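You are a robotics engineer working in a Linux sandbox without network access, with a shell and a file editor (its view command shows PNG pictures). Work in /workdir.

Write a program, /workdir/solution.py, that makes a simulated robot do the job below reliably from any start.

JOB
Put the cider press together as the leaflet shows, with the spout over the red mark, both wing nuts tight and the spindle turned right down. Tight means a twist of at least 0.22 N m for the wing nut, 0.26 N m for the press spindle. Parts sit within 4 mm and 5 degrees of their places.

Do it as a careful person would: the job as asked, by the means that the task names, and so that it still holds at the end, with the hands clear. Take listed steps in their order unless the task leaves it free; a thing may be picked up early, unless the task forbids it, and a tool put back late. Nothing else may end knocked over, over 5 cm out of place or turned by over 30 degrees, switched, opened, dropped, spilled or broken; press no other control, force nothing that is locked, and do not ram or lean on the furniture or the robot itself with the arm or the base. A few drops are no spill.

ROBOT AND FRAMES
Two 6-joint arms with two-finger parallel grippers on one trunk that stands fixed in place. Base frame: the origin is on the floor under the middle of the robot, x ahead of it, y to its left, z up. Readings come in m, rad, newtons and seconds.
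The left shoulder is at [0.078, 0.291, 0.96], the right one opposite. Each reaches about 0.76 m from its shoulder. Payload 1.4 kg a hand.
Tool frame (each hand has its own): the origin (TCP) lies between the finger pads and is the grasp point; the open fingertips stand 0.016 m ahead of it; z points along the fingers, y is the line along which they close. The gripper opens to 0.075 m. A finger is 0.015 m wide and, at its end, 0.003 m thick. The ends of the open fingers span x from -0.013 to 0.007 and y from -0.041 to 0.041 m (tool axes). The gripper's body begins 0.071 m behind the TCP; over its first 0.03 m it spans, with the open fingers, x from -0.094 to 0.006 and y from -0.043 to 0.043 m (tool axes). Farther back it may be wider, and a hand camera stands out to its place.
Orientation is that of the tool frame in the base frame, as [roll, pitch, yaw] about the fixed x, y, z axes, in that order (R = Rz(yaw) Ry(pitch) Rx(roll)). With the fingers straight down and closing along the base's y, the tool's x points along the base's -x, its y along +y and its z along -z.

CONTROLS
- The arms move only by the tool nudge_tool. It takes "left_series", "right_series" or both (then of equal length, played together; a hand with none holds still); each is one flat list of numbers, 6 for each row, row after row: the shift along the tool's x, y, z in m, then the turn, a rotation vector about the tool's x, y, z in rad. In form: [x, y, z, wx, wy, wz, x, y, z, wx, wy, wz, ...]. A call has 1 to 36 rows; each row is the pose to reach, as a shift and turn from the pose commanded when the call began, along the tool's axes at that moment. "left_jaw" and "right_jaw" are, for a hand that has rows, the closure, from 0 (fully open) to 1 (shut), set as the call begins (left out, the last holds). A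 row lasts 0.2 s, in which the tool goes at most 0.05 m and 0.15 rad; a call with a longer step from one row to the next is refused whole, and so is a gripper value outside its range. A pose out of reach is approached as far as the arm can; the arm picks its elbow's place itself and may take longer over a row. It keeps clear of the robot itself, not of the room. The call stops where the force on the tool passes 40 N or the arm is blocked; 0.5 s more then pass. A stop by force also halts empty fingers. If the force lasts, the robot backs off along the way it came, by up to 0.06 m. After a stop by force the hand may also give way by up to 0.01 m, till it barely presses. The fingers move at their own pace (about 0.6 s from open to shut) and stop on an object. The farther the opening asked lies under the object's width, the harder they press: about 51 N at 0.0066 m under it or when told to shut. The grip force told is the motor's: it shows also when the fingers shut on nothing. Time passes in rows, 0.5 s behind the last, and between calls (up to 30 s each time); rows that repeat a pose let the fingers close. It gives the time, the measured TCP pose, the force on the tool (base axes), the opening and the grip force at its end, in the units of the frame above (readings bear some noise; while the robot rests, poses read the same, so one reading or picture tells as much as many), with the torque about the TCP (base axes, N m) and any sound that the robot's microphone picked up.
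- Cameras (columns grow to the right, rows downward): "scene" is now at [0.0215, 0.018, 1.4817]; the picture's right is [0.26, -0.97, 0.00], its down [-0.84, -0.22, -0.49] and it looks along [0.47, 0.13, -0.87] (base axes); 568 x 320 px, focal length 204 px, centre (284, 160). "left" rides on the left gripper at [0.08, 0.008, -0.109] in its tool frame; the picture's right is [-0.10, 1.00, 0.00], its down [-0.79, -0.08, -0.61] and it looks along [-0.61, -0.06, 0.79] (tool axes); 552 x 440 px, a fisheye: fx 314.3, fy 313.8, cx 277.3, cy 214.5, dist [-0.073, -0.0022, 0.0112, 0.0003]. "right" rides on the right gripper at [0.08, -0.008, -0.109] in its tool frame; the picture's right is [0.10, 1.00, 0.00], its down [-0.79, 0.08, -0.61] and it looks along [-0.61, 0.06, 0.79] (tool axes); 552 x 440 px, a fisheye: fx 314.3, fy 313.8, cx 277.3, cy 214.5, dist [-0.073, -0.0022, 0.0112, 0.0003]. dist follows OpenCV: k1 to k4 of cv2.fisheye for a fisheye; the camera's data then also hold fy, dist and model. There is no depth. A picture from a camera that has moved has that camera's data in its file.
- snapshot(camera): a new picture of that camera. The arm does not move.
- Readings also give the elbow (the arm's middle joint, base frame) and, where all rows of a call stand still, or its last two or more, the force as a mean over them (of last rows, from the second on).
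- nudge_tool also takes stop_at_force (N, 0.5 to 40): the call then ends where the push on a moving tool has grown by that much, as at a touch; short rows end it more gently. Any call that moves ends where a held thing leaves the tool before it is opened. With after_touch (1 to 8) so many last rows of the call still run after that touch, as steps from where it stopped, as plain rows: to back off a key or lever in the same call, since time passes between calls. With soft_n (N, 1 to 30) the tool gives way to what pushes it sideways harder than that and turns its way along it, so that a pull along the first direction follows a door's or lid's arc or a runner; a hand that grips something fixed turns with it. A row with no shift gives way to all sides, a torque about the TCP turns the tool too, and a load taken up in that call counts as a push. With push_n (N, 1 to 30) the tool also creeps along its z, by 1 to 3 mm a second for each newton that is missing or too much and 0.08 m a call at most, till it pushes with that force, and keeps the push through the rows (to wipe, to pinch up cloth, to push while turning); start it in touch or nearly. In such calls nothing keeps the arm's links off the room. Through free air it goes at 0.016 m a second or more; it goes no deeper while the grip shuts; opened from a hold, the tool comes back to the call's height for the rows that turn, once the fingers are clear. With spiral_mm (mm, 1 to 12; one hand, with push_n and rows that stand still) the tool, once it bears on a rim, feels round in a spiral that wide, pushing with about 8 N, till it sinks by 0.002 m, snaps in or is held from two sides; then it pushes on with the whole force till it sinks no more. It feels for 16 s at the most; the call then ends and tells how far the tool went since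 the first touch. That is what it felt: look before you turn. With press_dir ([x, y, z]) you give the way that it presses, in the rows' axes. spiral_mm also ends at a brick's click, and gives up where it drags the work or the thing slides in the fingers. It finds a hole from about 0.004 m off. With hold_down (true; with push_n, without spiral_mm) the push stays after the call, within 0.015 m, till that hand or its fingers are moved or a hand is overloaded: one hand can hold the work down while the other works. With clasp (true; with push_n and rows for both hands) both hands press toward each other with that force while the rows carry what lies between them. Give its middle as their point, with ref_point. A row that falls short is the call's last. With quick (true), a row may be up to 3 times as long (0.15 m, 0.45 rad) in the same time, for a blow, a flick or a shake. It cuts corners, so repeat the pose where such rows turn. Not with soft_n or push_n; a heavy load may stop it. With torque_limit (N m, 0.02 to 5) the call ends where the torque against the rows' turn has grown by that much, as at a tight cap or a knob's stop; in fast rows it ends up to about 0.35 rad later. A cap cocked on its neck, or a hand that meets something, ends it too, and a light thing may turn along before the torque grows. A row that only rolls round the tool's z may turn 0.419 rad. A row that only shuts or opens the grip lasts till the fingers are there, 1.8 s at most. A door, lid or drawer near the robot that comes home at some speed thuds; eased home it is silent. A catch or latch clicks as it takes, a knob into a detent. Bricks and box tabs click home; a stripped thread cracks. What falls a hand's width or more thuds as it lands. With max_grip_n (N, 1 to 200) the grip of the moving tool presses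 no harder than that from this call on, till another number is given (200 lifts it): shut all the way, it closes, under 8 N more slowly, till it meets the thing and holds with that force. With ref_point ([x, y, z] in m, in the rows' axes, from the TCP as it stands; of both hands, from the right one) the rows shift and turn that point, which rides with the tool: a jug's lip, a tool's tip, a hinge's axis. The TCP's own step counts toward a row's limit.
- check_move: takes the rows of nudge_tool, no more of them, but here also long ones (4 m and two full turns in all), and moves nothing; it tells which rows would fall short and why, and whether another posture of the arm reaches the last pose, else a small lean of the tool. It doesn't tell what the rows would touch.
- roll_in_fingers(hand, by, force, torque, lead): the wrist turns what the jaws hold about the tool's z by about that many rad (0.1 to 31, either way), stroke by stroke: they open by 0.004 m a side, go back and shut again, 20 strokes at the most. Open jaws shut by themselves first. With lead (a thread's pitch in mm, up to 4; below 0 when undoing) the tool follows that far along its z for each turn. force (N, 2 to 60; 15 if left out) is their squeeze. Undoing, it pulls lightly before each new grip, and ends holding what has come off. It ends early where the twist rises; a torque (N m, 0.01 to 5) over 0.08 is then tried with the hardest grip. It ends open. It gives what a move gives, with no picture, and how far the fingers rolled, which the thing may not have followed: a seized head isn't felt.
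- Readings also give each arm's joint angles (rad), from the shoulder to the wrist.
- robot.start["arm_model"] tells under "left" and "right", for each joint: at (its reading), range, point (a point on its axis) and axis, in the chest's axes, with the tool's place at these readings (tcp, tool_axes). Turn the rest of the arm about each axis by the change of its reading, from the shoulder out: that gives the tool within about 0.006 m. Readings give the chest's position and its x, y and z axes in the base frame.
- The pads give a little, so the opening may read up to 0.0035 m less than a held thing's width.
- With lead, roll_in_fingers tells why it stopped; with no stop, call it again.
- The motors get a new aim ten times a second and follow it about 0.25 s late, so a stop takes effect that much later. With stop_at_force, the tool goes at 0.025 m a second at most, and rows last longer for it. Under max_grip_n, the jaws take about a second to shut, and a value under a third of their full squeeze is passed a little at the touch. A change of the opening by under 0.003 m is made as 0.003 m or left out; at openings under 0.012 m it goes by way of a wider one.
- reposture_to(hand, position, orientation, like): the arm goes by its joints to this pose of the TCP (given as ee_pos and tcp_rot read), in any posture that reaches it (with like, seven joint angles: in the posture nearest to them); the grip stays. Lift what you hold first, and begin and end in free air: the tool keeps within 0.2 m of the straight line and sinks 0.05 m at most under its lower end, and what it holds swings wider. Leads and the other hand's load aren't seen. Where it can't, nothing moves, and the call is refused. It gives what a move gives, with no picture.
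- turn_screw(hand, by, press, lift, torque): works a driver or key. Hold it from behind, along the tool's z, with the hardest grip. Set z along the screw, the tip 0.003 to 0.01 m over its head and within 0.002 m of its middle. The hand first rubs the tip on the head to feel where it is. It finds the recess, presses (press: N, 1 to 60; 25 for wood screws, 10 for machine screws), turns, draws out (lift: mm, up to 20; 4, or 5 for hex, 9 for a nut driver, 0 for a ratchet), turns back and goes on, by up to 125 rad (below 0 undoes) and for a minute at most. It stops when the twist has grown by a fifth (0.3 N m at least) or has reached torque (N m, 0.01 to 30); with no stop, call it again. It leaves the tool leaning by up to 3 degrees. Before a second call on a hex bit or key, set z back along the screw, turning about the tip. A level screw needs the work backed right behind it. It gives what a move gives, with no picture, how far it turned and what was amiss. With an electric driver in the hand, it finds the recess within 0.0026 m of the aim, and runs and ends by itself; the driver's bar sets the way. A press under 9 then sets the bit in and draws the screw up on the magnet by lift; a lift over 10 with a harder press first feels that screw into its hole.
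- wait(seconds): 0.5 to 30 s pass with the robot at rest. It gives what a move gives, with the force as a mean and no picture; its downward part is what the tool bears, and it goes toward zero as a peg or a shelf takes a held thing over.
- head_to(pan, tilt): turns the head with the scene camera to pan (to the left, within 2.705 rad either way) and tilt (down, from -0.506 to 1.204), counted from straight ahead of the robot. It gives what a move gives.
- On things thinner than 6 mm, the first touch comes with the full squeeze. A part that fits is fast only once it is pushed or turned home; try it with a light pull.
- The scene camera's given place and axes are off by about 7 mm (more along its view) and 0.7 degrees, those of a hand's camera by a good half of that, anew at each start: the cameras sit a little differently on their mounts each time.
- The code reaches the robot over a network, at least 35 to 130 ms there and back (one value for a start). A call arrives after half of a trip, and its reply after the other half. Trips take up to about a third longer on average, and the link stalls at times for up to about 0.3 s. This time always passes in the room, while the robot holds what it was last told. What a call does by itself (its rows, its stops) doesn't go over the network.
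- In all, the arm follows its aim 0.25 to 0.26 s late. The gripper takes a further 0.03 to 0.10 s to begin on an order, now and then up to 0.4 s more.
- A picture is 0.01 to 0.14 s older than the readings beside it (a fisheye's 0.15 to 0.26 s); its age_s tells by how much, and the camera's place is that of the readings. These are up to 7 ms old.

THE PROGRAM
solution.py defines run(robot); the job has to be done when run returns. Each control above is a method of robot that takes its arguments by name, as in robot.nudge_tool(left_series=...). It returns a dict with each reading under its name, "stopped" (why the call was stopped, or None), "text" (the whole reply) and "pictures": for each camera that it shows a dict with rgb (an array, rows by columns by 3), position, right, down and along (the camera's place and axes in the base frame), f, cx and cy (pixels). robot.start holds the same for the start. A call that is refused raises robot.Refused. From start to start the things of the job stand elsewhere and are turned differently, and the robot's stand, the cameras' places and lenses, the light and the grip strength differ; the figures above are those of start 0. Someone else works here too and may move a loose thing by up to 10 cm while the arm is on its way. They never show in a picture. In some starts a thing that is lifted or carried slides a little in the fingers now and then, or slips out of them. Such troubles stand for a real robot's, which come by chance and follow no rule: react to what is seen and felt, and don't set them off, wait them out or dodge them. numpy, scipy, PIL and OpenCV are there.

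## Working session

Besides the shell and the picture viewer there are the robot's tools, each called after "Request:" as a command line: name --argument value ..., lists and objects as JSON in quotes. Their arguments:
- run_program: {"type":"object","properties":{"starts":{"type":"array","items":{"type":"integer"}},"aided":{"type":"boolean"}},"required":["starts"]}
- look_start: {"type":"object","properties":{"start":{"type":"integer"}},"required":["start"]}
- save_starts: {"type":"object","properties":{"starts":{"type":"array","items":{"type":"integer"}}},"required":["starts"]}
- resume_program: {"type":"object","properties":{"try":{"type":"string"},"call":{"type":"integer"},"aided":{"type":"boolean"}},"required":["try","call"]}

Start 0 reads:
time: 0.0
left_ee_pos: [0.2983, 0.1494, 0.9706]
left_tcp_rot: [3.135, -0.003, 3.135]
left_force: [-0.7, 0.9, -0.5]
left_moment: [0.01, 0.01, -0.01]
left_gripper_width: 0.0749
left_grasp_force: 0.0
left_joint angles: [0.492, 0.188, 0.0, 1.656, 1.304, 1.576, 0.487]
left_elbow: [0.121, 0.2671, 1.2191]
right_ee_pos: [0.2569, -0.4694, 0.9696]
right_tcp_rot: [-3.131, -0.002, 3.136]
right_force: [0.4, -0.9, 0.9]
right_moment: [-0.01, -0.03, -0.06]
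right_gripper_width: 0.0749
right_grasp_force: 0.0
right_joint angles: [-0.607, 0.082, 0.0, 1.782, 1.272, 1.581, -0.602]
right_elbow: [0.0941, -0.3242, 1.223]
chest position: [0.0002, -0.0, 0.9598]
chest axes: [[1.0, -0.0004, 0.0], [0.0004, 1.0, 0.0], [0.0, 0.0, 1.0]]
head pan, tilt: [0.26, 1.058]
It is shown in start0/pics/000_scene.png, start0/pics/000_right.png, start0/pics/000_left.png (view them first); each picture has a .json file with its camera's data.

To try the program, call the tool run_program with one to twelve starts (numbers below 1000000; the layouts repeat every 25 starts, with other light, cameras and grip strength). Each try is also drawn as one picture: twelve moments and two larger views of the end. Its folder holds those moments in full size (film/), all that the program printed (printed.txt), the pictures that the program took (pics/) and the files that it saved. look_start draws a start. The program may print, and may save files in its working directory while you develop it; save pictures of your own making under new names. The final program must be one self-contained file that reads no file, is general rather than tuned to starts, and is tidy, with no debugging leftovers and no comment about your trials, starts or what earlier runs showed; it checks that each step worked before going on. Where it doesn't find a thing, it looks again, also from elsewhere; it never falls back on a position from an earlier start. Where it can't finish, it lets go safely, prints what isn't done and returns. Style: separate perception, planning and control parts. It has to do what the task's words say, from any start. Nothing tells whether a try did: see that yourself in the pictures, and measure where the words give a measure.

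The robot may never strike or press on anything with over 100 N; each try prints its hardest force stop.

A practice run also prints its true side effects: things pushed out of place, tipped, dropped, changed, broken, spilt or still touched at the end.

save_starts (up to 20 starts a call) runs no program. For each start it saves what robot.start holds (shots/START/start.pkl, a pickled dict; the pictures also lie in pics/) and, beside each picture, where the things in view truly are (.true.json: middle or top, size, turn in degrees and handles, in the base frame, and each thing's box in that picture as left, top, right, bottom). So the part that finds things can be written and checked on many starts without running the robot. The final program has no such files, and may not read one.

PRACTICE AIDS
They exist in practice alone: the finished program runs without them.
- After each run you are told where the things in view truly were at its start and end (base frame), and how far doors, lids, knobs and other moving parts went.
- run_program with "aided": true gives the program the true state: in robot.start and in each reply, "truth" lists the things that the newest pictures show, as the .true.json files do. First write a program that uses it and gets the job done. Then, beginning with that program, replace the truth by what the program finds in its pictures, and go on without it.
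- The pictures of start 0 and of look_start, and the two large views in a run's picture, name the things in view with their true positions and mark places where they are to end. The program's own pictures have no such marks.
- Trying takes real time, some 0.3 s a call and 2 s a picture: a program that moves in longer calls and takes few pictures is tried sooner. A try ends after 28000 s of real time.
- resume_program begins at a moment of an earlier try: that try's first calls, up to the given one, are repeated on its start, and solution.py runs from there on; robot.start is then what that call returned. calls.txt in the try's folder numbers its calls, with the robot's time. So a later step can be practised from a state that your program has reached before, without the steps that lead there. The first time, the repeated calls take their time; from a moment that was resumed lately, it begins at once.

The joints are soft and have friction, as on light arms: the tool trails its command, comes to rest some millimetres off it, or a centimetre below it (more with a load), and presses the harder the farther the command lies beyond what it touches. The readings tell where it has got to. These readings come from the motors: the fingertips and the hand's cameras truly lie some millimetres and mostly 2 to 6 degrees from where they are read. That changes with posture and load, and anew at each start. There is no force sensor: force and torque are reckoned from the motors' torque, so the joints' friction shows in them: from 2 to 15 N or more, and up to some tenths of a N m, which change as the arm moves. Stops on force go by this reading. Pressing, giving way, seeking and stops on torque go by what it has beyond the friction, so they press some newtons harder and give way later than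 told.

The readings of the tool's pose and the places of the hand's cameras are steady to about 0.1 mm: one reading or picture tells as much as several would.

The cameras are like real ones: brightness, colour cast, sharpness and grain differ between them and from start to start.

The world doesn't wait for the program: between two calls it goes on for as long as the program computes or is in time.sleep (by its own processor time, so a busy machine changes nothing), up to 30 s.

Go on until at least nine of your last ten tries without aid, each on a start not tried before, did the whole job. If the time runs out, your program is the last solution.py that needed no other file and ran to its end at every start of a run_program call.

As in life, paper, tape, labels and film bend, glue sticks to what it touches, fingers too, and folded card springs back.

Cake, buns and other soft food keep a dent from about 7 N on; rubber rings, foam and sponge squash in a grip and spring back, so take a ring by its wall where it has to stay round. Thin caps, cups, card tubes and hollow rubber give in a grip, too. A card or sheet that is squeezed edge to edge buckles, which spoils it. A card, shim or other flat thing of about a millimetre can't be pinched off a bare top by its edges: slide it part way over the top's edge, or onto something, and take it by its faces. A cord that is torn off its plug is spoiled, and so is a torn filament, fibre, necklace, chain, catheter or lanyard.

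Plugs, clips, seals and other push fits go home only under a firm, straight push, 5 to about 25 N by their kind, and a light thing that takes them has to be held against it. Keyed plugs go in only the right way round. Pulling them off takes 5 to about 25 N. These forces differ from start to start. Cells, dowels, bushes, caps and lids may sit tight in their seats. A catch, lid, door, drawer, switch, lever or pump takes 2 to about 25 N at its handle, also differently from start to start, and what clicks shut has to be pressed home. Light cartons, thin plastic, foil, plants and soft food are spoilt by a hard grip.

```bash
cd /workdir; ls -laR . | head -50; cat start0/pics/*.json; nproc; free -g; python3 -c "import cv2, scipy, numpy; print(cv2.__version__, scipy.__version__, numpy.__version__)"; pip list 2>/dev/null
```

```text
.:
total 16
drwxr-xr-x  4 agent agent 4096 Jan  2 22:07 .
drwxr-xr-x 22 root  root  4096 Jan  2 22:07 ..
drwxr-xr-x  2 agent agent 4096 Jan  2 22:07 pics
drwxr-xr-x  3 agent agent 4096 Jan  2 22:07 start0

./pics:
total 8
drwxr-xr-x 2 agent agent 4096 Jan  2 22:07 .
drwxr-xr-x 4 agent agent 4096 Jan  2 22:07 ..

./start0:
total 12
drwxr-xr-x 3 agent agent 4096 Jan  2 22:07 .
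drwxr-xr-x 4 agent agent 4096 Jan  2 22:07 ..
drwxr-xr-x 2 agent agent 4096 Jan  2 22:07 pics

./start0/pics:
total 936
drwxr-xr-x 2 agent agent   4096 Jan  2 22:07 .
drwxr-xr-x 3 agent agent   4096 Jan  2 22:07 ..
-rw-r--r-- 1 agent agent    273 Jan  1  1970 000_left.json
-rw-r--r-- 1 agent agent 317616 Jan  1  1970 000_left.png
-rw-r--r-- 1 agent agent    274 Jan  1  1970 000_right.json
-rw-r--r-- 1 agent agent 352411 Jan  1  1970 000_right.png
-rw-r--r-- 1 agent agent    197 Jan  1  1970 000_scene.json
-rw-r--r-- 1 agent agent 258963 Jan  1  1970 000_scene.png
{"position": [0.2178, 0.156, 1.0802], "right": [0.1041, 0.9946, 0.008], "down": [0.7871, -0.0873, 0.6106], "along": [0.6079, -0.0573, -0.7919], "f": 314.3, "cx": 277.3, "cy": 214.5, "fy": 313.8, "dist": [-0.073, -0.0022, 0.0112, 0.0003], "model": "fisheye", "age_s": 0.198}{"position": [0.1768, -0.4752, 1.078], "right": [-0.0913, 0.9957, -0.0106], "down": [0.787, 0.0787, 0.6119], "along": [0.6102, 0.0475, -0.7908], "f": 314.3, "cx": 277.3, "cy": 214.5, "fy": 313.8, "dist": [-0.073, -0.0022, 0.0112, 0.0003], "model": "fisheye", "age_s": 0.205}{"position": [0.0215, 0.018, 1.4817], "right": [0.2568, -0.9665, 0.0], "down": [-0.8424, -0.2238, -0.4902], "along": [0.4738, 0.1259, -0.8716], "f": 204.4, "cx": 284.0, "cy": 160.0, "age_s": 0.131}2
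               total        used        free      shared  buff/cache   available
Mem:               3           0           3           0           0           3
Swap:              0           0           0
4.12.0 1.16.1 2.3.5
```

View /workdir/start0/pics/000_scene.png

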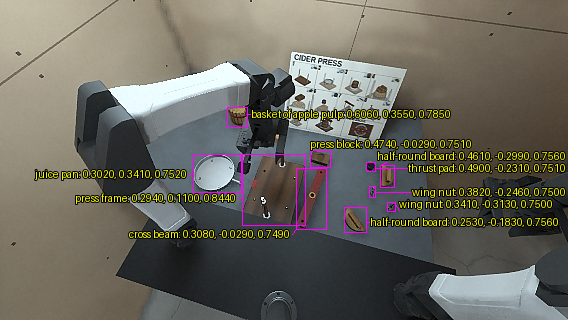

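View /workdir/start0/pics/000_right.png

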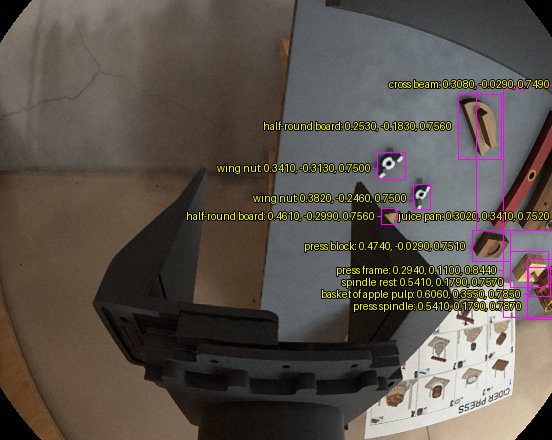

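View /workdir/start0/pics/000_left.png

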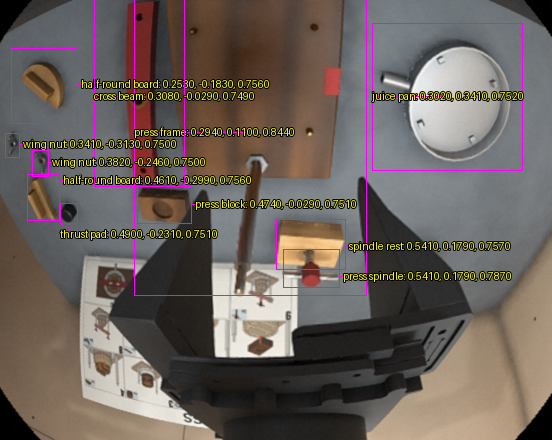

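Request:
save_starts --starts '[0,1,2,3,4,5,6,7,8,9,10,11,12,13,14,15,16,17,18,19]'

```text
shots/0: start.pkl, pics/000_scene.true.json, pics/000_right.true.json, pics/000_left.true.json
shots/1: start.pkl, pics/000_scene.true.json, pics/000_right.true.json, pics/000_left.true.json
shots/2: start.pkl, pics/000_scene.true.json, pics/000_right.true.json, pics/000_left.true.json
shots/3: start.pkl, pics/000_scene.true.json, pics/000_right.true.json, pics/000_left.true.json
shots/4: start.pkl, pics/000_scene.true.json, pics/000_right.true.json, pics/000_left.true.json
shots/5: start.pkl, pics/000_scene.true.json, pics/000_right.true.json, pics/000_left.true.json
shots/6: start.pkl, pics/000_scene.true.json, pics/000_right.true.json, pics/000_left.true.json
shots/7: start.pkl, pics/000_scene.true.json, pics/000_right.true.json, pics/000_left.true.json
shots/8: start.pkl, pics/000_scene.true.json, pics/000_right.true.json, pics/000_left.true.json
shots/9: start.pkl, pics/000_scene.true.json, pics/000_right.true.json, pics/000_left.true.json
shots/10: start.pkl, pics/000_scene.true.json, pics/000_right.true.json, pics/000_left.true.json
shots/11: start.pkl, pics/000_scene.true.json, pics/000_right.true.json, pics/000_left.true.json
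shots/12: start.pkl, pics/000_scene.true.json, pics/000_right.true.json, pics/000_left.true.json
shots/13: start.pkl, pics/000_scene.true.json, pics/000_right.true.json, pics/000_left.true.json
shots/14: start.pkl, pics/000_scene.true.json, pics/000_right.true.json, pics/000_left.true.json
shots/15: start.pkl, pics/000_scene.true.json, pics/000_right.true.json, pics/000_left.true.json
shots/16: start.pkl, pics/000_scene.true.json, pics/000_right.true.json, pics/000_left.true.json
shots/17: start.pkl, pics/000_scene.true.json, pics/000_right.true.json, pics/000_left.true.json
shots/18: start.pkl, pics/000_scene.true.json, pics/000_right.true.json, pics/000_left.true.json
shots/19: start.pkl, pics/000_scene.true.json, pics/000_right.true.json, pics/000_left.true.json
```

Request:
look_start --start 1

```text
time: 0.0
left_ee_pos: [0.2486, 0.476, 0.9691]
left_tcp_rot: [3.133, -0.002, -3.138]
left_force: [0.4, 1.9, -0.2]
left_moment: [0.0, 0.02, 0.01]
left_gripper_width: 0.0751
left_grasp_force: 0.1
left_joint angles: [-0.644, 0.072, 0.0, 1.794, 1.271, 1.58, -0.641]
left_elbow: [0.0909, 0.3231, 1.223]
right_ee_pos: [0.2717, -0.4458, 0.9981]
right_tcp_rot: [-3.133, 0.002, 3.135]
right_force: [0.5, -1.3, -0.1]
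right_moment: [0.02, -0.01, 0.0]
right_gripper_width: 0.0751
right_grasp_force: 0.0
right_joint angles: [-0.515, 0.08, 0.0, 1.67, 1.386, 1.578, -0.51]
right_elbow: [0.096, -0.3199, 1.223]
chest position: [0.0002, 0.0001, 0.9602]
chest axes: [[1.0, -0.0004, 0.0], [0.0004, 1.0, 0.0], [0.0, 0.0, 1.0]]
head pan, tilt: [0.038, 1.096]
pictures: runs/002_start1/pics/000_scene.png, runs/002_start1/pics/000_right.png, runs/002_start1/pics/000_left.png
```

```bash
cd /workdir; ls . runs runs/* shots/0 shots/0/pics; cat shots/0/pics/000_scene.true.json; python3 -c "
import pickle
d=pickle.load(open('shots/0/start.pkl','rb'))
for k,v in d.items():
    if k=='pictures':
        for c,p in v.items(): print(c,{a:(b if a!='rgb' else b.shape) for a,b in p.items()})
    else: print(k,':',v)
"
```

```text
.:
pics
runs
shots
start0

runs:
002_start1

runs/002_start1:
pics

shots/0:
pics
start.pkl

shots/0/pics:
000_left.json
000_left.png
000_left.true.json
000_right.json
000_right.png
000_right.true.json
000_scene.json
000_scene.png
000_scene.true.json
{"time_s": 0.0, "things": [{"name": "press frame", "centre": [0.294, 0.11, 0.844], "size": [0.25, 0.176, 0.208], "yaw": 180.0, "tilt": 0, "foot_top_z": [0.74, 0.948], "box": [242, 154, 305, 225]}, {"name": "juice pan", "centre": [0.302, 0.341, 0.752], "size": [0.156, 0.188, 0.024], "yaw": -8.0, "tilt": 0, "foot_top_z": [0.74, 0.764], "box": [193, 154, 241, 192]}, {"name": "basket of apple pulp", "centre": [0.606, 0.355, 0.785], "size": [0.112, 0.112, 0.09], "yaw": 15.0, "tilt": 0, "foot_top_z": [0.74, 0.83], "box": [227, 107, 247, 127]}, {"name": "half-round board", "centre": [0.253, -0.183, 0.756], "size": [0.091, 0.045, 0.032], "yaw": 44.0, "tilt": 0, "foot_top_z": [0.74, 0.772], "box": [344, 207, 366, 232]}, {"name": "half-round board",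 "centre": [0.461, -0.299, 0.756], "size": [0.091, 0.045, 0.032], "yaw": 180.0, "tilt": 0, "foot_top_z": [0.74, 0.772], "box": [380, 165, 394, 187]}, {"name": "press block", "centre": [0.474, -0.029, 0.751], "size": [0.044, 0.072, 0.022], "yaw": -5.0, "tilt": 0, "foot_top_z": [0.74, 0.762], "box": [310, 150, 330, 167]}, {"name": "thrust pad", "centre": [0.49, -0.231, 0.751], "size": [0.03, 0.03, 0.022], "yaw": -33.0, "tilt": 0, "foot_top_z": [0.74, 0.762], "box": [366, 162, 375, 171]}, {"name": "cross beam", "centre": [0.308, -0.029, 0.749], "size": [0.24, 0.032, 0.018], "yaw": -9.0, "tilt": 0, "foot_top_z": [0.74, 0.758], "box": [296, 168, 326, 229]}, {"name": "wing nut", "centre": [0.341, -0.313, 0.75], "size": [0.04, 0.018, 0.02], "yaw": -33.0, "tilt": 0, "foot_top_z": [0.74, 0.76], "box": [387, 202, 395, 211]}, {"name": "wing nut", "centre": [0.382, -0.246, 0.75], "size": [0.04, 0.018, 0.02], "yaw": 178.0, "tilt": 0, "foot_top_z": [0.74, 0.76], "box": [369, 186, 375, 197]}, {"name": "press spindle", "centre": [0.541, 0.179, 0.787], "size": [0.076, 0.026, 0.082], "yaw": -96.0, "tilt": 0, "foot_top_z": [0.746, 0.828]}, {"name": "spindle rest", "centre": [0.541, 0.179, 0.757], "size": [0.09, 0.06, 0.034], "yaw": -96.0, "tilt": 0, "foot_top_z": [0.74, 0.774]}]}stopped : None
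text : time: 0.0
left_ee_pos: [0.2983, 0.1494, 0.9706]
left_tcp_rot: [3.135, -0.003, 3.135]
left_force: [-0.7, 0.9, -0.5]
left_moment: [0.01, 0.01, -0.01]
left_gripper_width: 0.0749
left_grasp_force: 0.0
left_joint angles: [0.492, 0.188, 0.0, 1.656, 1.304, 1.576, 0.487]
left_elbow: [0.121, 0.2671, 1.2191]
right_ee_pos: [0.2569, -0.4694, 0.9696]
right_tcp_rot: [-3.131, -0.002, 3.136]
right_force: [0.4, -0.9, 0.9]
right_moment: [-0.01, -0.03, -0.06]
right_gripper_width: 0.0749
right_grasp_force: 0.0
right_joint angles: [-0.607, 0.082, 0.0, 1.782, 1.272, 1.581, -0.602]
right_elbow: [0.0941, -0.3242, 1.223]
chest position: [0.0002, -0.0, 0.9598]
chest axes: [[1.0, -0.0004, 0.0], [0.0004, 1.0, 0.0], [0.0, 0.0, 1.0]]
head pan, tilt: [0.26, 1.058]
time : 0.0
left_ee_pos : [0.2983, 0.1494, 0.9706]
left_tcp_rot : [3.135, -0.003, 3.135]
left_force : [-0.7, 0.9, -0.5]
left_moment : [0.01, 0.01, -0.01]
left_gripper_width : 0.0749
left_grasp_force : 0.0
left_joint angles : [0.492, 0.188, 0.0, 1.656, 1.304, 1.576, 0.487]
left_elbow : [0.121, 0.2671, 1.2191]
right_ee_pos : [0.2569, -0.4694, 0.9696]
right_tcp_rot : [-3.131, -0.002, 3.136]
right_force : [0.4, -0.9, 0.9]
right_moment : [-0.01, -0.03, -0.06]
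right_gripper_width : 0.0749
right_grasp_force : 0.0
right_joint angles : [-0.607, 0.082, 0.0, 1.782, 1.272, 1.581, -0.602]
right_elbow : [0.0941, -0.3242, 1.223]
chest position : [0.0002, -0.0, 0.9598]
chest axes : [[1.0, -0.0004, 0.0], [0.0004, 1.0, 0.0], [0.0, 0.0, 1.0]]
head pan, tilt : [0.26, 1.058]
scene {'position': array([0.0215, 0.018 , 1.4817]), 'right': array([ 0.2568, -0.9665,  0.    ]), 'down': array([-0.8424, -0.2238, -0.4902]), 'along': array([ 0.4738,  0.1259, -0.8716]), 'f': 204.4, 'cx': 284.0, 'cy': 160.0, 'age_s': 0.131, 'rgb': (320, 568, 3)}
right {'position': array([ 0.1768, -0.4752,  1.078 ]), 'right': array([-0.0913,  0.9957, -0.0106]), 'down': array([0.787 , 0.0787, 0.6119]), 'along': array([ 0.6102,  0.0475, -0.7908]), 'f': 314.3, 'cx': 277.3, 'cy': 214.5, 'fy': 313.8, 'dist': array([-0.073 , -0.0022,  0.0112,  0.0003]), 'model': 'fisheye', 'age_s': 0.205, 'rgb': (440, 552, 3)}
left {'position': array([0.2178, 0.156 , 1.0802]), 'right': array([0.1041, 0.9946, 0.008 ]), 'down': array([ 0.7871, -0.0873,  0.6106]), 'along': array([ 0.6079, -0.0573, -0.7919]), 'f': 314.3, 'cx': 277.3, 'cy': 214.5, 'fy': 313.8, 'dist': array([-0.073 , -0.0022,  0.0112,  0.0003]), 'model': 'fisheye', 'age_s': 0.198, 'rgb': (440, 552, 3)}
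arm_model : {'left': {'at': [0.49288, 0.1885, 0.0, 1.65649, 1.30306, 1.57603, 0.48695], 'range': [[-2.58309, 3.01942], [-1.53589, 2.05949], [0.0, 0.0], [0.03491, 3.05433], [-1.53589, 1.53589], [0.03491, 3.10669], [-2.05949, 2.05949]], 'point': [[0.06, 0.3, -0.0409], [0.0776, 0.2905, 0.0], [0.0776, 0.2905, 0.0], [0.1212, 0.2671, 0.2593], [0.3433, 0.1478, 0.2507], [0.3777, 0.1294, 0.1765], [0.3427, 0.1484, 0.1414]], 'axis': [[0.0, 0.0, -1.0], [0.4732, 0.881, 0.0], [0.0, 0.0, 0.0], [0.4732, 0.881, 0.0], [0.4732, 0.881, 0.0], [0.881, -0.4732, -0.0065], [0.0033, -0.0077, 1.0]], 'slides': [False, False, False, False, False, False, False], 'tcp': [0.2983, 0.1496, 0.0106], 'tool_axes': [[-1.0, 0.0059, 0.0033], [0.0059, 1.0, 0.0077], [-0.0033, 0.0077, -1.0]]}, 'right': {'at': [-0.6079, 0.08203, 0.0, 1.78233, 1.27182, 1.58092, -0.60249], 'range': [[-2.58309, 3.01942], [-1.53589, 2.05949], [0.0, 0.0], [0.03491, 3.05433], [-1.53589, 1.53589], [0.03491, 3.10669], [-2.05949, 2.05949]], 'point': [[0.06, -0.3, -0.0409], [0.0764, -0.3114, 0.0], [0.0764, -0.3114, 0.0], [0.0942, -0.3238, 0.2631], [0.301, -0.4676, 0.2496], [0.3337, -0.4904, 0.1759], [0.3012, -0.4683, 0.1403]], 'axis': [[0.0, 0.0, 1.0], [0.5711, 0.8209, 0.0], [0.0, 0.0, 0.0], [0.5711, 0.8209, 0.0], [0.5711, 0.8209, 0.0], [-0.8209, 0.5711, -0.0053], [-0.0014, -0.0113, -0.9999]], 'slides': [False, False, False, False, False, False, False], 'tcp': [0.257, -0.4695, 0.0094], 'tool_axes': [[-1.0, 0.0054, 0.0013], [0.0054, 0.9999, -0.0113], [-0.0014, -0.0113, -0.9999]]}}
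```

View /workdir/runs/002_start1/pics/000_scene.png

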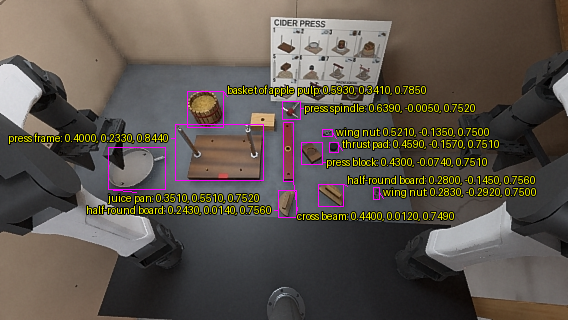

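```bash
cd /workdir; cat > tools_list.py <<'E'
import json,glob,sys
for s in range(25):
    try: fs=glob.glob(f'shots/{s}/pics/*.true.json')
    except: continue
    if not fs: continue
    T={}
    for f in fs:
        for t in json.load(open(f))['things']:
            T[(t['name'],tuple(t['centre']))]=t
    print('== start',s)
    for k in sorted(T):
        t=T[k]; print('   ',t['name'].ljust(22),t['centre'],t['size'],t['yaw'],t['tilt'],t['foot_top_z'],{a:b for a,b in t.items() if a not in('name','centre','size','yaw','tilt','foot_top_z','box')} or '')
E
python3 tools_list.py
```

```text
== start 0
    basket of apple pulp   [0.606, 0.355, 0.785] [0.112, 0.112, 0.09] 15.0 0 [0.74, 0.83] 
    cross beam             [0.308, -0.029, 0.749] [0.24, 0.032, 0.018] -9.0 0 [0.74, 0.758] 
    half-round board       [0.253, -0.183, 0.756] [0.091, 0.045, 0.032] 44.0 0 [0.74, 0.772] 
    half-round board       [0.461, -0.299, 0.756] [0.091, 0.045, 0.032] 180.0 0 [0.74, 0.772] 
    juice pan              [0.302, 0.341, 0.752] [0.156, 0.188, 0.024] -8.0 0 [0.74, 0.764] 
    press block            [0.474, -0.029, 0.751] [0.044, 0.072, 0.022] -5.0 0 [0.74, 0.762] 
    press frame            [0.294, 0.11, 0.844] [0.25, 0.176, 0.208] 180.0 0 [0.74, 0.948] 
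    press spindle          [0.541, 0.179, 0.787] [0.076, 0.026, 0.082] -96.0 0 [0.746, 0.828] 
    spindle rest           [0.541, 0.179, 0.757] [0.09, 0.06, 0.034] -96.0 0 [0.74, 0.774] 
    thrust pad             [0.49, -0.231, 0.751] [0.03, 0.03, 0.022] -33.0 0 [0.74, 0.762] 
    wing nut               [0.341, -0.313, 0.75] [0.04, 0.018, 0.02] -33.0 0 [0.74, 0.76] 
    wing nut               [0.382, -0.246, 0.75] [0.04, 0.018, 0.02] 178.0 0 [0.74, 0.76] 
== start 1
    basket of apple pulp   [0.593, 0.341, 0.785] [0.112, 0.112, 0.09] 11.0 0 [0.74, 0.83] 
    cross beam             [0.44, 0.012, 0.749] [0.24, 0.032, 0.018] 3.0 0 [0.74, 0.758] 
    half-round board       [0.243, 0.014, 0.756] [0.091, 0.045, 0.032] -16.0 0 [0.74, 0.772] 
    half-round board       [0.28, -0.145, 0.756] [0.091, 0.045, 0.032] -128.0 0 [0.74, 0.772] 
    juice pan              [0.351, 0.551, 0.752] [0.156, 0.188, 0.024] 26.0 0 [0.74, 0.764] 
    press block            [0.43, -0.074, 0.751] [0.044, 0.072, 0.022] -56.0 0 [0.74, 0.762] 
    press frame            [0.4, 0.233, 0.844] [0.25, 0.176, 0.208] -88.0 0 [0.74, 0.948] 
    press spindle          [0.639, -0.005, 0.752] [0.076, 0.026, 0.082] -119.0 87 [0.729, 0.774] 
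    thrust pad             [0.459, -0.157, 0.751] [0.03, 0.03, 0.022] 153.0 0 [0.74, 0.762] 
    wing nut               [0.283, -0.292, 0.75] [0.04, 0.018, 0.02] -16.0 0 [0.74, 0.76] 
    wing nut               [0.521, -0.135, 0.75] [0.04, 0.018, 0.02] -60.0 0 [0.74, 0.76] 
== start 2
    basket of apple pulp   [0.707, 0.341, 0.785] [0.112, 0.112, 0.09] 64.0 0 [0.74, 0.83] 
    cross beam             [0.52, -0.111, 0.749] [0.24, 0.032, 0.018] 8.0 0 [0.74, 0.758] 
    half-round board       [0.576, -0.415, 0.756] [0.091, 0.045, 0.032] -162.0 0 [0.74, 0.772] 
    half-round board       [0.637, -0.27, 0.756] [0.091, 0.045, 0.032] -81.0 0 [0.74, 0.772] 
    juice pan              [0.496, 0.402, 0.752] [0.156, 0.188, 0.024] 65.0 0 [0.74, 0.764] 
    press block            [0.345, -0.016, 0.751] [0.044, 0.072, 0.022] -20.0 0 [0.74, 0.762] 
    press frame            [0.491, 0.094, 0.844] [0.25, 0.176, 0.208] -89.0 0 [0.74, 0.948] 
    press spindle          [0.699, 0.064, 0.751] [0.076, 0.026, 0.082] 45.0 84 [0.733, 0.768] 
    thrust pad             [0.341, -0.187, 0.751] [0.03, 0.03, 0.022] -163.0 0 [0.74, 0.762] 
    wing nut               [0.345, -0.119, 0.75] [0.04, 0.018, 0.02] 148.0 0 [0.74, 0.76] 
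    wing nut               [0.402, -0.205, 0.75] [0.04, 0.018, 0.02] 152.0 0 [0.74, 0.76] 
== start 3
    basket of apple pulp   [0.61, 0.364, 0.785] [0.112, 0.112, 0.09] -138.0 0 [0.74, 0.83] 
    cross beam             [0.372, -0.002, 0.749] [0.24, 0.032, 0.018] -2.0 0 [0.74, 0.758] 
    half-round board       [0.376, -0.088, 0.756] [0.091, 0.045, 0.032] 162.0 0 [0.74, 0.772] 
    half-round board       [0.533, -0.127, 0.756] [0.091, 0.045, 0.032] -85.0 0 [0.74, 0.772] 
    juice pan              [0.444, 0.586, 0.752] [0.156, 0.188, 0.024] 155.0 0 [0.74, 0.764] 
    press block            [0.622, -0.12, 0.751] [0.044, 0.072, 0.022] -3.0 0 [0.74, 0.762] 
    press frame            [0.404, 0.216, 0.844] [0.25, 0.176, 0.208] 85.0 0 [0.74, 0.948] 
    press spindle          [0.626, 0.11, 0.751] [0.076, 0.026, 0.082] 176.0 84 [0.729, 0.773] 
    thrust pad             [0.296, -0.203, 0.751] [0.03, 0.03, 0.022] -98.0 0 [0.74, 0.762] 
    wing nut               [0.289, -0.071, 0.75] [0.04, 0.018, 0.02] -58.0 0 [0.74, 0.76] 
    wing nut               [0.384, -0.188, 0.75] [0.04, 0.018, 0.02] -177.0 0 [0.74, 0.76] 
== start 4
    basket of apple pulp   [0.688, 0.294, 0.785] [0.112, 0.112, 0.09] -148.0 0 [0.74, 0.83] 
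    cross beam             [0.402, 0.056, 0.749] [0.24, 0.032, 0.018] 178.0 0 [0.74, 0.758] 
    half-round board       [0.276, -0.068, 0.756] [0.091, 0.045, 0.032] -132.0 0 [0.74, 0.772] 
    half-round board       [0.388, -0.028, 0.756] [0.091, 0.045, 0.032] -91.0 0 [0.74, 0.772] 
    juice pan              [0.382, 0.564, 0.752] [0.156, 0.188, 0.024] 142.0 0 [0.74, 0.764] 
    press block            [0.562, -0.062, 0.751] [0.044, 0.072, 0.022] 94.0 0 [0.74, 0.762] 
    press frame            [0.407, 0.243, 0.844] [0.25, 0.176, 0.208] -93.0 0 [0.74, 0.948] 
    press spindle          [0.594, 0.15, 0.781] [0.076, 0.026, 0.082] 125.0 0 [0.74, 0.822] 
    thrust pad             [0.407, -0.24, 0.751] [0.03, 0.03, 0.022] -95.0 0 [0.74, 0.762] 
    wing nut               [0.449, -0.041, 0.75] [0.04, 0.018, 0.02] 64.0 0 [0.74, 0.76] 
    wing nut               [0.473, -0.146, 0.75] [0.04, 0.018, 0.02] -112.0 0 [0.74, 0.76] 
== start 5
    basket of apple pulp   [0.645, 0.229, 0.785] [0.112, 0.112, 0.09] -106.0 0 [0.74, 0.83] 
    cross beam             [0.515, -0.077, 0.749] [0.24, 0.032, 0.018] -2.0 0 [0.74, 0.758] 
    half-round board       [0.505, -0.186, 0.756] [0.091, 0.045, 0.032] -105.0 0 [0.74, 0.772] 
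    half-round board       [0.603, -0.206, 0.756] [0.091, 0.045, 0.032] 119.0 0 [0.74, 0.772] 
    juice pan              [0.39, 0.39, 0.752] [0.156, 0.188, 0.024] -133.0 0 [0.74, 0.764] 
    press block            [0.316, -0.142, 0.751] [0.044, 0.072, 0.022] -51.0 0 [0.74, 0.762] 
    press frame            [0.4, 0.097, 0.844] [0.25, 0.176, 0.208] -4.0 0 [0.74, 0.948] 
    press spindle          [0.631, 0.084, 0.751] [0.076, 0.026, 0.082] 63.0 84 [0.726, 0.775] 
    spindle rest           [0.599, 0.015, 0.757] [0.09, 0.06, 0.034] -98.0 0 [0.74, 0.774] 
    thrust pad             [0.345, -0.052, 0.751] [0.03, 0.03, 0.022] 50.0 0 [0.74, 0.762] 
    wing nut               [0.357, -0.288, 0.75] [0.04, 0.018, 0.02] -158.0 0 [0.74, 0.76] 
    wing nut               [0.418, -0.215, 0.75] [0.04, 0.018, 0.02] -144.0 0 [0.74, 0.76] 
== start 6
    basket of apple pulp   [0.654, 0.39, 0.785] [0.112, 0.112, 0.09] -25.0 0 [0.74, 0.83] 
    cross beam             [0.394, 0.032, 0.749] [0.24, 0.032, 0.018] 1.0 0 [0.74, 0.758] 
    half-round board       [0.29, -0.163, 0.756] [0.091, 0.045, 0.032] -64.0 0 [0.74, 0.772] 
    half-round board       [0.503, -0.045, 0.756] [0.091, 0.045, 0.032] 10.0 0 [0.74, 0.772] 
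    juice pan              [0.384, 0.537, 0.752] [0.156, 0.188, 0.024] -162.0 0 [0.74, 0.764] 
    press block            [0.395, -0.226, 0.751] [0.044, 0.072, 0.022] -45.0 0 [0.74, 0.762] 
    press frame            [0.391, 0.208, 0.844] [0.25, 0.176, 0.208] 84.0 0 [0.74, 0.948] 
    press spindle          [0.606, 0.22, 0.781] [0.076, 0.026, 0.082] -96.0 0 [0.74, 0.822] 
    thrust pad             [0.487, -0.196, 0.751] [0.03, 0.03, 0.022] -28.0 0 [0.74, 0.762] 
    wing nut               [0.386, -0.066, 0.75] [0.04, 0.018, 0.02] -171.0 0 [0.74, 0.76] 
    wing nut               [0.578, -0.269, 0.75] [0.04, 0.018, 0.02] 32.0 0 [0.74, 0.76] 
== start 7
    basket of apple pulp   [0.502, 0.472, 0.785] [0.112, 0.112, 0.09] 79.0 0 [0.74, 0.83] 
    cross beam             [0.249, -0.056, 0.749] [0.24, 0.032, 0.018] 80.0 0 [0.74, 0.758] 
    half-round board       [0.328, -0.089, 0.756] [0.091, 0.045, 0.032] -93.0 0 [0.74, 0.772] 
    half-round board       [0.55, -0.105, 0.756] [0.091, 0.045, 0.032] -175.0 0 [0.74, 0.772] 
    juice pan              [0.295, 0.47, 0.752] [0.156, 0.188, 0.024] -164.0 0 [0.74, 0.764] 
    press block            [0.425, -0.052, 0.751] [0.044, 0.072, 0.022] -67.0 0 [0.74, 0.762] 
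    press frame            [0.399, 0.202, 0.844] [0.25, 0.176, 0.208] -90.0 0 [0.74, 0.948] 
    press spindle          [0.619, 0.063, 0.751] [0.076, 0.026, 0.082] -12.0 84 [0.733, 0.768] 
    spindle rest           [0.558, 0.115, 0.757] [0.09, 0.06, 0.034] -90.0 0 [0.74, 0.774] 
    thrust pad             [0.448, 0.046, 0.751] [0.03, 0.03, 0.022] 0.0 0 [0.74, 0.762] 
    wing nut               [0.281, -0.226, 0.75] [0.04, 0.018, 0.02] -115.0 0 [0.74, 0.76] 
    wing nut               [0.488, -0.258, 0.75] [0.04, 0.018, 0.02] 119.0 0 [0.74, 0.76] 
== start 8
    basket of apple pulp   [0.548, 0.482, 0.785] [0.112, 0.112, 0.09] 59.0 0 [0.74, 0.83] 
    cross beam             [0.433, 0.023, 0.749] [0.24, 0.032, 0.018] -2.0 0 [0.74, 0.758] 
    half-round board       [0.262, -0.13, 0.756] [0.091, 0.045, 0.032] -50.0 0 [0.74, 0.772] 
    half-round board       [0.559, -0.231, 0.756] [0.091, 0.045, 0.032] -105.0 0 [0.74, 0.772] 
    juice pan              [0.322, 0.472, 0.752] [0.156, 0.188, 0.024] 105.0 0 [0.74, 0.764] 
    press block            [0.391, -0.094, 0.751] [0.044, 0.072, 0.022] 112.0 0 [0.74, 0.762] 
    press frame            [0.374, 0.202, 0.844] [0.25, 0.176, 0.208] -99.0 0 [0.74, 0.948] 
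    press spindle          [0.608, 0.009, 0.751] [0.076, 0.026, 0.082] -113.0 84 [0.733, 0.768] 
    spindle rest           [0.558, 0.115, 0.757] [0.09, 0.06, 0.034] -90.0 0 [0.74, 0.774] 
    thrust pad             [0.479, -0.129, 0.751] [0.03, 0.03, 0.022] 23.0 0 [0.74, 0.762] 
    wing nut               [0.357, -0.27, 0.75] [0.04, 0.018, 0.02] -152.0 0 [0.74, 0.76] 
    wing nut               [0.488, -0.2, 0.75] [0.04, 0.018, 0.02] -121.0 0 [0.74, 0.76] 
== start 9
    basket of apple pulp   [0.639, 0.429, 0.785] [0.112, 0.112, 0.09] -125.0 0 [0.74, 0.83] 
    cross beam             [0.416, 0.007, 0.749] [0.24, 0.032, 0.018] 4.0 0 [0.74, 0.758] 
    half-round board       [0.27, -0.171, 0.756] [0.091, 0.045, 0.032] -107.0 0 [0.74, 0.772] 
    half-round board       [0.432, -0.1, 0.756] [0.091, 0.045, 0.032] -167.0 0 [0.74, 0.772] 
    juice pan              [0.404, 0.579, 0.752] [0.156, 0.188, 0.024] -143.0 0 [0.74, 0.764] 
    press block            [0.589, -0.065, 0.751] [0.044, 0.072, 0.022] -178.0 0 [0.74, 0.762] 
    press frame            [0.386, 0.227, 0.844] [0.25, 0.176, 0.208] -86.0 0 [0.74, 0.948] 
    press spindle          [0.596, 0.034, 0.751] [0.076, 0.026, 0.082] 78.0 84 [0.733, 0.768] 
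    spindle rest           [0.558, 0.115, 0.757] [0.09, 0.06, 0.034] -90.0 0 [0.74, 0.774] 
    thrust pad             [0.247, -0.006, 0.751] [0.03, 0.03, 0.022] -142.0 0 [0.74, 0.762] 
    wing nut               [0.329, -0.081, 0.75] [0.04, 0.018, 0.02] -110.0 0 [0.74, 0.76] 
    wing nut               [0.477, -0.267, 0.75] [0.04, 0.018, 0.02] 103.0 0 [0.74, 0.76] 
== start 10
    basket of apple pulp   [0.663, 0.314, 0.785] [0.112, 0.112, 0.09] -61.0 0 [0.74, 0.83] 
    cross beam             [0.554, 0.033, 0.749] [0.24, 0.032, 0.018] 177.0 0 [0.74, 0.758] 
    half-round board       [0.308, 0.091, 0.756] [0.091, 0.045, 0.032] -113.0 0 [0.74, 0.772] 
    half-round board       [0.319, -0.073, 0.756] [0.091, 0.045, 0.032] -149.0 0 [0.74, 0.772] 
    juice pan              [0.419, 0.463, 0.752] [0.156, 0.188, 0.024] 119.0 0 [0.74, 0.764] 
    press block            [0.471, -0.086, 0.751] [0.044, 0.072, 0.022] -106.0 0 [0.74, 0.762] 
    press frame            [0.455, 0.195, 0.844] [0.25, 0.176, 0.208] -90.0 0 [0.74, 0.948] 
    press spindle          [0.655, -0.05, 0.751] [0.076, 0.026, 0.082] 97.0 84 [0.733, 0.768] 
    spindle rest           [0.608, 0.115, 0.757] [0.09, 0.06, 0.034] -90.0 0 [0.74, 0.774] 
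    thrust pad             [0.481, -0.268, 0.751] [0.03, 0.03, 0.022] -72.0 0 [0.74, 0.762] 
    wing nut               [0.332, -0.24, 0.75] [0.04, 0.018, 0.02] 76.0 0 [0.74, 0.76] 
    wing nut               [0.527, -0.161, 0.75] [0.04, 0.018, 0.02] -57.0 0 [0.74, 0.76] 
== start 11
    basket of apple pulp   [0.57, 0.326, 0.785] [0.112, 0.112, 0.09] 12.0 0 [0.74, 0.83] 
    cross beam             [0.526, -0.106, 0.749] [0.24, 0.032, 0.018] 169.0 0 [0.74, 0.758] 
    half-round board       [0.334, -0.079, 0.756] [0.091, 0.045, 0.032] -67.0 0 [0.74, 0.772] 
    half-round board       [0.518, -0.335, 0.756] [0.091, 0.045, 0.032] -172.0 0 [0.74, 0.772] 
    juice pan              [0.373, 0.41, 0.752] [0.156, 0.188, 0.024] -19.0 0 [0.74, 0.764] 
    press block            [0.335, 0.033, 0.751] [0.044, 0.072, 0.022] 99.0 0 [0.74, 0.762] 
    press frame            [0.49, 0.092, 0.844] [0.25, 0.176, 0.208] -93.0 0 [0.74, 0.948] 
    press spindle          [0.685, 0.095, 0.751] [0.076, 0.026, 0.082] 96.0 84 [0.733, 0.768] 
    spindle rest           [0.676, 0.038, 0.757] [0.09, 0.06, 0.034] -94.0 0 [0.74, 0.774] 
    thrust pad             [0.346, -0.282, 0.751] [0.03, 0.03, 0.022] 94.0 0 [0.74, 0.762] 
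    wing nut               [0.507, -0.256, 0.75] [0.04, 0.018, 0.02] 44.0 0 [0.74, 0.76] 
    wing nut               [0.67, -0.324, 0.75] [0.04, 0.018, 0.02] -42.0 0 [0.74, 0.76] 
== start 12
    basket of apple pulp   [0.604, 0.373, 0.785] [0.112, 0.112, 0.09] 161.0 0 [0.74, 0.83] 
    cross beam             [0.485, -0.033, 0.749] [0.24, 0.032, 0.018] 0.0 0 [0.74, 0.758] 
    half-round board       [0.273, -0.06, 0.756] [0.091, 0.045, 0.032] 133.0 0 [0.74, 0.772] 
    half-round board       [0.305, 0.079, 0.756] [0.091, 0.045, 0.032] 0.0 0 [0.74, 0.772] 
    juice pan              [0.362, 0.465, 0.752] [0.156, 0.188, 0.024] -147.0 0 [0.74, 0.764] 
    press block            [0.331, -0.213, 0.751] [0.044, 0.072, 0.022] -85.0 0 [0.74, 0.762] 
    press frame            [0.455, 0.145, 0.844] [0.25, 0.176, 0.208] -90.0 0 [0.74, 0.948] 
    press spindle          [0.637, -0.128, 0.751] [0.076, 0.026, 0.082] -147.0 84 [0.733, 0.768] 
    spindle rest           [0.608, 0.065, 0.757] [0.09, 0.06, 0.034] -90.0 0 [0.74, 0.774] 
    thrust pad             [0.444, -0.086, 0.751] [0.03, 0.03, 0.022] 138.0 0 [0.74, 0.762] 
    wing nut               [0.395, -0.283, 0.75] [0.04, 0.018, 0.02] -20.0 0 [0.74, 0.76] 
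    wing nut               [0.51, -0.097, 0.75] [0.04, 0.018, 0.02] -6.0 0 [0.74, 0.76] 
== start 13
    basket of apple pulp   [0.66, 0.355, 0.785] [0.112, 0.112, 0.09] 2.0 0 [0.74, 0.83] 
    cross beam             [0.385, -0.033, 0.749] [0.24, 0.032, 0.018] 0.0 0 [0.74, 0.758] 
    half-round board       [0.251, -0.206, 0.756] [0.091, 0.045, 0.032] 138.0 0 [0.74, 0.772] 
    half-round board       [0.363, -0.149, 0.756] [0.091, 0.045, 0.032] 87.0 0 [0.74, 0.772] 
    juice pan              [0.277, 0.397, 0.752] [0.156, 0.188, 0.024] 78.0 0 [0.74, 0.764] 
    leaflet                [0.675, -0.125, 0.873] [0.42, 0.193, 0.265] -86.0 0 [0.74, 1.005] 
    press block            [0.21, -0.094, 0.751] [0.044, 0.072, 0.022] 163.0 0 [0.74, 0.762] 
    press frame            [0.307, 0.105, 0.844] [0.25, 0.176, 0.208] 3.0 0 [0.74, 0.948] 
    press spindle          [0.461, -0.116, 0.751] [0.076, 0.026, 0.082] -108.0 84 [0.733, 0.768] 
    spindle rest           [0.508, 0.065, 0.757] [0.09, 0.06, 0.034] -90.0 0 [0.74, 0.774] 
    thrust pad             [0.526, -0.192, 0.751] [0.03, 0.03, 0.022] 175.0 0 [0.74, 0.762] 
    wing nut               [0.309, -0.309, 0.75] [0.04, 0.018, 0.02] -100.0 0 [0.74, 0.76] 
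    wing nut               [0.405, -0.293, 0.75] [0.04, 0.018, 0.02] -20.0 0 [0.74, 0.76] 
== start 14
    basket of apple pulp   [0.542, 0.27, 0.785] [0.112, 0.112, 0.09] -1.0 0 [0.74, 0.83] 
    cross beam             [0.292, -0.084, 0.749] [0.24, 0.032, 0.018] 2.0 0 [0.74, 0.758] 
    half-round board       [0.193, -0.206, 0.756] [0.091, 0.045, 0.032] 16.0 0 [0.74, 0.772] 
    half-round board       [0.46, -0.258, 0.756] [0.091, 0.045, 0.032] 157.0 0 [0.74, 0.772] 
    juice pan              [0.416, 0.515, 0.752] [0.156, 0.188, 0.024] -47.0 0 [0.74, 0.764] 
    leaflet                [0.703, -0.072, 0.873] [0.42, 0.193, 0.265] -95.0 0 [0.74, 1.005] 
    press block            [0.504, -0.042, 0.751] [0.044, 0.072, 0.022] 88.0 0 [0.74, 0.762] 
    press frame            [0.327, 0.153, 0.844] [0.25, 0.176, 0.208] 4.0 0 [0.74, 0.948] 
    press spindle          [0.535, 0.036, 0.781] [0.076, 0.026, 0.082] -2.0 0 [0.74, 0.822] 
    spindle rest           [0.525, 0.091, 0.757] [0.09, 0.06, 0.034] -76.0 0 [0.74, 0.774] 
    thrust pad             [0.307, 0.02, 0.751] [0.03, 0.03, 0.022] 170.0 0 [0.74, 0.762] 
    wing nut               [0.308, -0.139, 0.75] [0.04, 0.018, 0.02] 25.0 0 [0.74, 0.76] 
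    wing nut               [0.421, -0.144, 0.75] [0.04, 0.018, 0.02] 22.0 0 [0.74, 0.76] 
== start 15
    basket of apple pulp   [0.556, 0.434, 0.785] [0.112, 0.112, 0.09] -7.0 0 [0.74, 0.83] 
    cross beam             [0.485, 0.017, 0.749] [0.24, 0.032, 0.018] 0.0 0 [0.74, 0.758] 
    half-round board       [0.324, -0.085, 0.756] [0.091, 0.045, 0.032] 129.0 0 [0.74, 0.772] 
    half-round board       [0.449, -0.076, 0.756] [0.091, 0.045, 0.032] -142.0 0 [0.74, 0.772] 
    juice pan              [0.359, 0.472, 0.752] [0.156, 0.188, 0.024] 77.0 0 [0.74, 0.764] 
    press block            [0.554, -0.205, 0.751] [0.044, 0.072, 0.022] -93.0 0 [0.74, 0.762] 
    press frame            [0.465, 0.189, 0.844] [0.25, 0.176, 0.208] -92.0 0 [0.74, 0.948] 
    press spindle          [0.65, 0.274, 0.751] [0.076, 0.026, 0.082] 56.0 84 [0.733, 0.768] 
    spindle rest           [0.608, 0.115, 0.757] [0.09, 0.06, 0.034] -90.0 0 [0.74, 0.774] 
    thrust pad             [0.557, -0.095, 0.751] [0.03, 0.03, 0.022] -169.0 0 [0.74, 0.762] 
    wing nut               [0.401, -0.228, 0.75] [0.04, 0.018, 0.02] -25.0 0 [0.74, 0.76] 
    wing nut               [0.47, -0.211, 0.75] [0.04, 0.018, 0.02] -113.0 0 [0.74, 0.76] 
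== start 16
    basket of apple pulp   [0.7, 0.354, 0.785] [0.112, 0.112, 0.09] 6.0 0 [0.74, 0.83] 
    cross beam             [0.602, -0.116, 0.749] [0.24, 0.032, 0.018] 74.0 0 [0.74, 0.758] 
    half-round board       [0.321, -0.131, 0.756] [0.091, 0.045, 0.032] 22.0 0 [0.74, 0.772] 
    half-round board       [0.35, -0.025, 0.756] [0.091, 0.045, 0.032] 130.0 0 [0.74, 0.772] 
    juice pan              [0.431, 0.478, 0.752] [0.156, 0.188, 0.024] -133.0 0 [0.74, 0.764] 
    press block            [0.442, -0.054, 0.751] [0.044, 0.072, 0.022] -2.0 0 [0.74, 0.762] 
    press frame            [0.455, 0.198, 0.844] [0.25, 0.176, 0.208] -88.0 0 [0.74, 0.948] 
    press spindle          [0.568, -0.003, 0.751] [0.076, 0.026, 0.082] -103.0 84 [0.733, 0.768] 
    spindle rest           [0.608, 0.115, 0.757] [0.09, 0.06, 0.034] -90.0 0 [0.74, 0.774] 
    thrust pad             [0.317, -0.201, 0.751] [0.03, 0.03, 0.022] -95.0 0 [0.74, 0.762] 
    wing nut               [0.313, -0.311, 0.75] [0.04, 0.018, 0.02] 38.0 0 [0.74, 0.76] 
    wing nut               [0.486, -0.197, 0.75] [0.04, 0.018, 0.02] -72.0 0 [0.74, 0.76] 
== start 17
    basket of apple pulp   [0.731, 0.381, 0.785] [0.112, 0.112, 0.09] -85.0 0 [0.74, 0.83] 
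    cross beam             [0.485, -0.033, 0.749] [0.24, 0.032, 0.018] 0.0 0 [0.74, 0.758] 
    half-round board       [0.302, 0.08, 0.756] [0.091, 0.045, 0.032] 83.0 0 [0.74, 0.772] 
    half-round board       [0.32, -0.118, 0.756] [0.091, 0.045, 0.032] -178.0 0 [0.74, 0.772] 
    juice pan              [0.441, 0.454, 0.752] [0.156, 0.188, 0.024] -139.0 0 [0.74, 0.764] 
    press block            [0.635, -0.207, 0.751] [0.044, 0.072, 0.022] -63.0 0 [0.74, 0.762] 
    press frame            [0.47, 0.136, 0.844] [0.25, 0.176, 0.208] -91.0 0 [0.74, 0.948] 
    press spindle          [0.445, -0.11, 0.751] [0.076, 0.026, 0.082] 176.0 84 [0.726, 0.775] 
    spindle rest           [0.608, 0.065, 0.757] [0.09, 0.06, 0.034] -90.0 0 [0.74, 0.774] 
    thrust pad             [0.608, -0.129, 0.751] [0.03, 0.03, 0.022] 23.0 0 [0.74, 0.762] 
    wing nut               [0.343, -0.205, 0.75] [0.04, 0.018, 0.02] -42.0 0 [0.74, 0.76] 
    wing nut               [0.522, -0.275, 0.75] [0.04, 0.018, 0.02] 178.0 0 [0.74, 0.76] 
== start 18
    basket of apple pulp   [0.617, 0.292, 0.785] [0.112, 0.112, 0.09] -36.0 0 [0.74, 0.83] 
    cross beam             [0.497, -0.16, 0.749] [0.24, 0.032, 0.018] -4.0 0 [0.74, 0.758] 
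    half-round board       [0.311, -0.084, 0.756] [0.091, 0.045, 0.032] -98.0 0 [0.74, 0.772] 
    half-round board       [0.533, -0.383, 0.756] [0.091, 0.045, 0.032] 165.0 0 [0.74, 0.772] 
    juice pan              [0.393, 0.326, 0.752] [0.156, 0.188, 0.024] -157.0 0 [0.74, 0.764] 
    press block            [0.631, -0.302, 0.751] [0.044, 0.072, 0.022] 6.0 0 [0.74, 0.762] 
    press frame            [0.467, 0.029, 0.844] [0.25, 0.176, 0.208] -90.0 0 [0.74, 0.948] 
    press spindle          [0.625, 0.062, 0.751] [0.076, 0.026, 0.082] 142.0 84 [0.733, 0.768] 
    spindle rest           [0.608, -0.035, 0.757] [0.09, 0.06, 0.034] -90.0 0 [0.74, 0.774] 
    thrust pad             [0.491, -0.259, 0.751] [0.03, 0.03, 0.022] -68.0 0 [0.74, 0.762] 
    wing nut               [0.343, -0.355, 0.75] [0.04, 0.018, 0.02] 144.0 0 [0.74, 0.76] 
    wing nut               [0.436, -0.223, 0.75] [0.04, 0.018, 0.02] 58.0 0 [0.74, 0.76] 
== start 19
    basket of apple pulp   [0.647, 0.342, 0.785] [0.112, 0.112, 0.09] -160.0 0 [0.74, 0.83] 
    cross beam             [0.731, 0.159, 0.749] [0.24, 0.032, 0.018] -174.0 0 [0.74, 0.758] 
    half-round board       [0.305, 0.041, 0.756] [0.091, 0.045, 0.032] 21.0 0 [0.74, 0.772] 
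    half-round board       [0.527, -0.259, 0.756] [0.091, 0.045, 0.032] 22.0 0 [0.74, 0.772] 
    juice pan              [0.416, 0.451, 0.752] [0.156, 0.188, 0.024] -162.0 0 [0.74, 0.764] 
    press block            [0.454, -0.027, 0.751] [0.044, 0.072, 0.022] -86.0 0 [0.74, 0.762] 
    press frame            [0.398, 0.204, 0.844] [0.25, 0.176, 0.208] 5.0 0 [0.74, 0.948] 
    press spindle          [0.675, 0.066, 0.781] [0.076, 0.026, 0.082] -89.0 0 [0.74, 0.822] 
    spindle rest           [0.636, 0.051, 0.757] [0.09, 0.06, 0.034] -82.0 0 [0.74, 0.774] 
    thrust pad             [0.335, -0.163, 0.751] [0.03, 0.03, 0.022] -167.0 0 [0.74, 0.762] 
    wing nut               [0.291, -0.233, 0.75] [0.04, 0.018, 0.02] -14.0 0 [0.74, 0.76] 
    wing nut               [0.508, -0.119, 0.75] [0.04, 0.018, 0.02] 11.0 0 [0.74, 0.76] 
```

Request:
save_starts --starts '[20,21,22,23,24]'

```text
shots/20: start.pkl, pics/000_scene.true.json, pics/000_right.true.json, pics/000_left.true.json
shots/21: start.pkl, pics/000_scene.true.json, pics/000_right.true.json, pics/000_left.true.json
shots/22: start.pkl, pics/000_scene.true.json, pics/000_right.true.json, pics/000_left.true.json
shots/23: start.pkl, pics/000_scene.true.json, pics/000_right.true.json, pics/000_left.true.json
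shots/24: start.pkl, pics/000_scene.true.json, pics/000_right.true.json, pics/000_left.true.json
```

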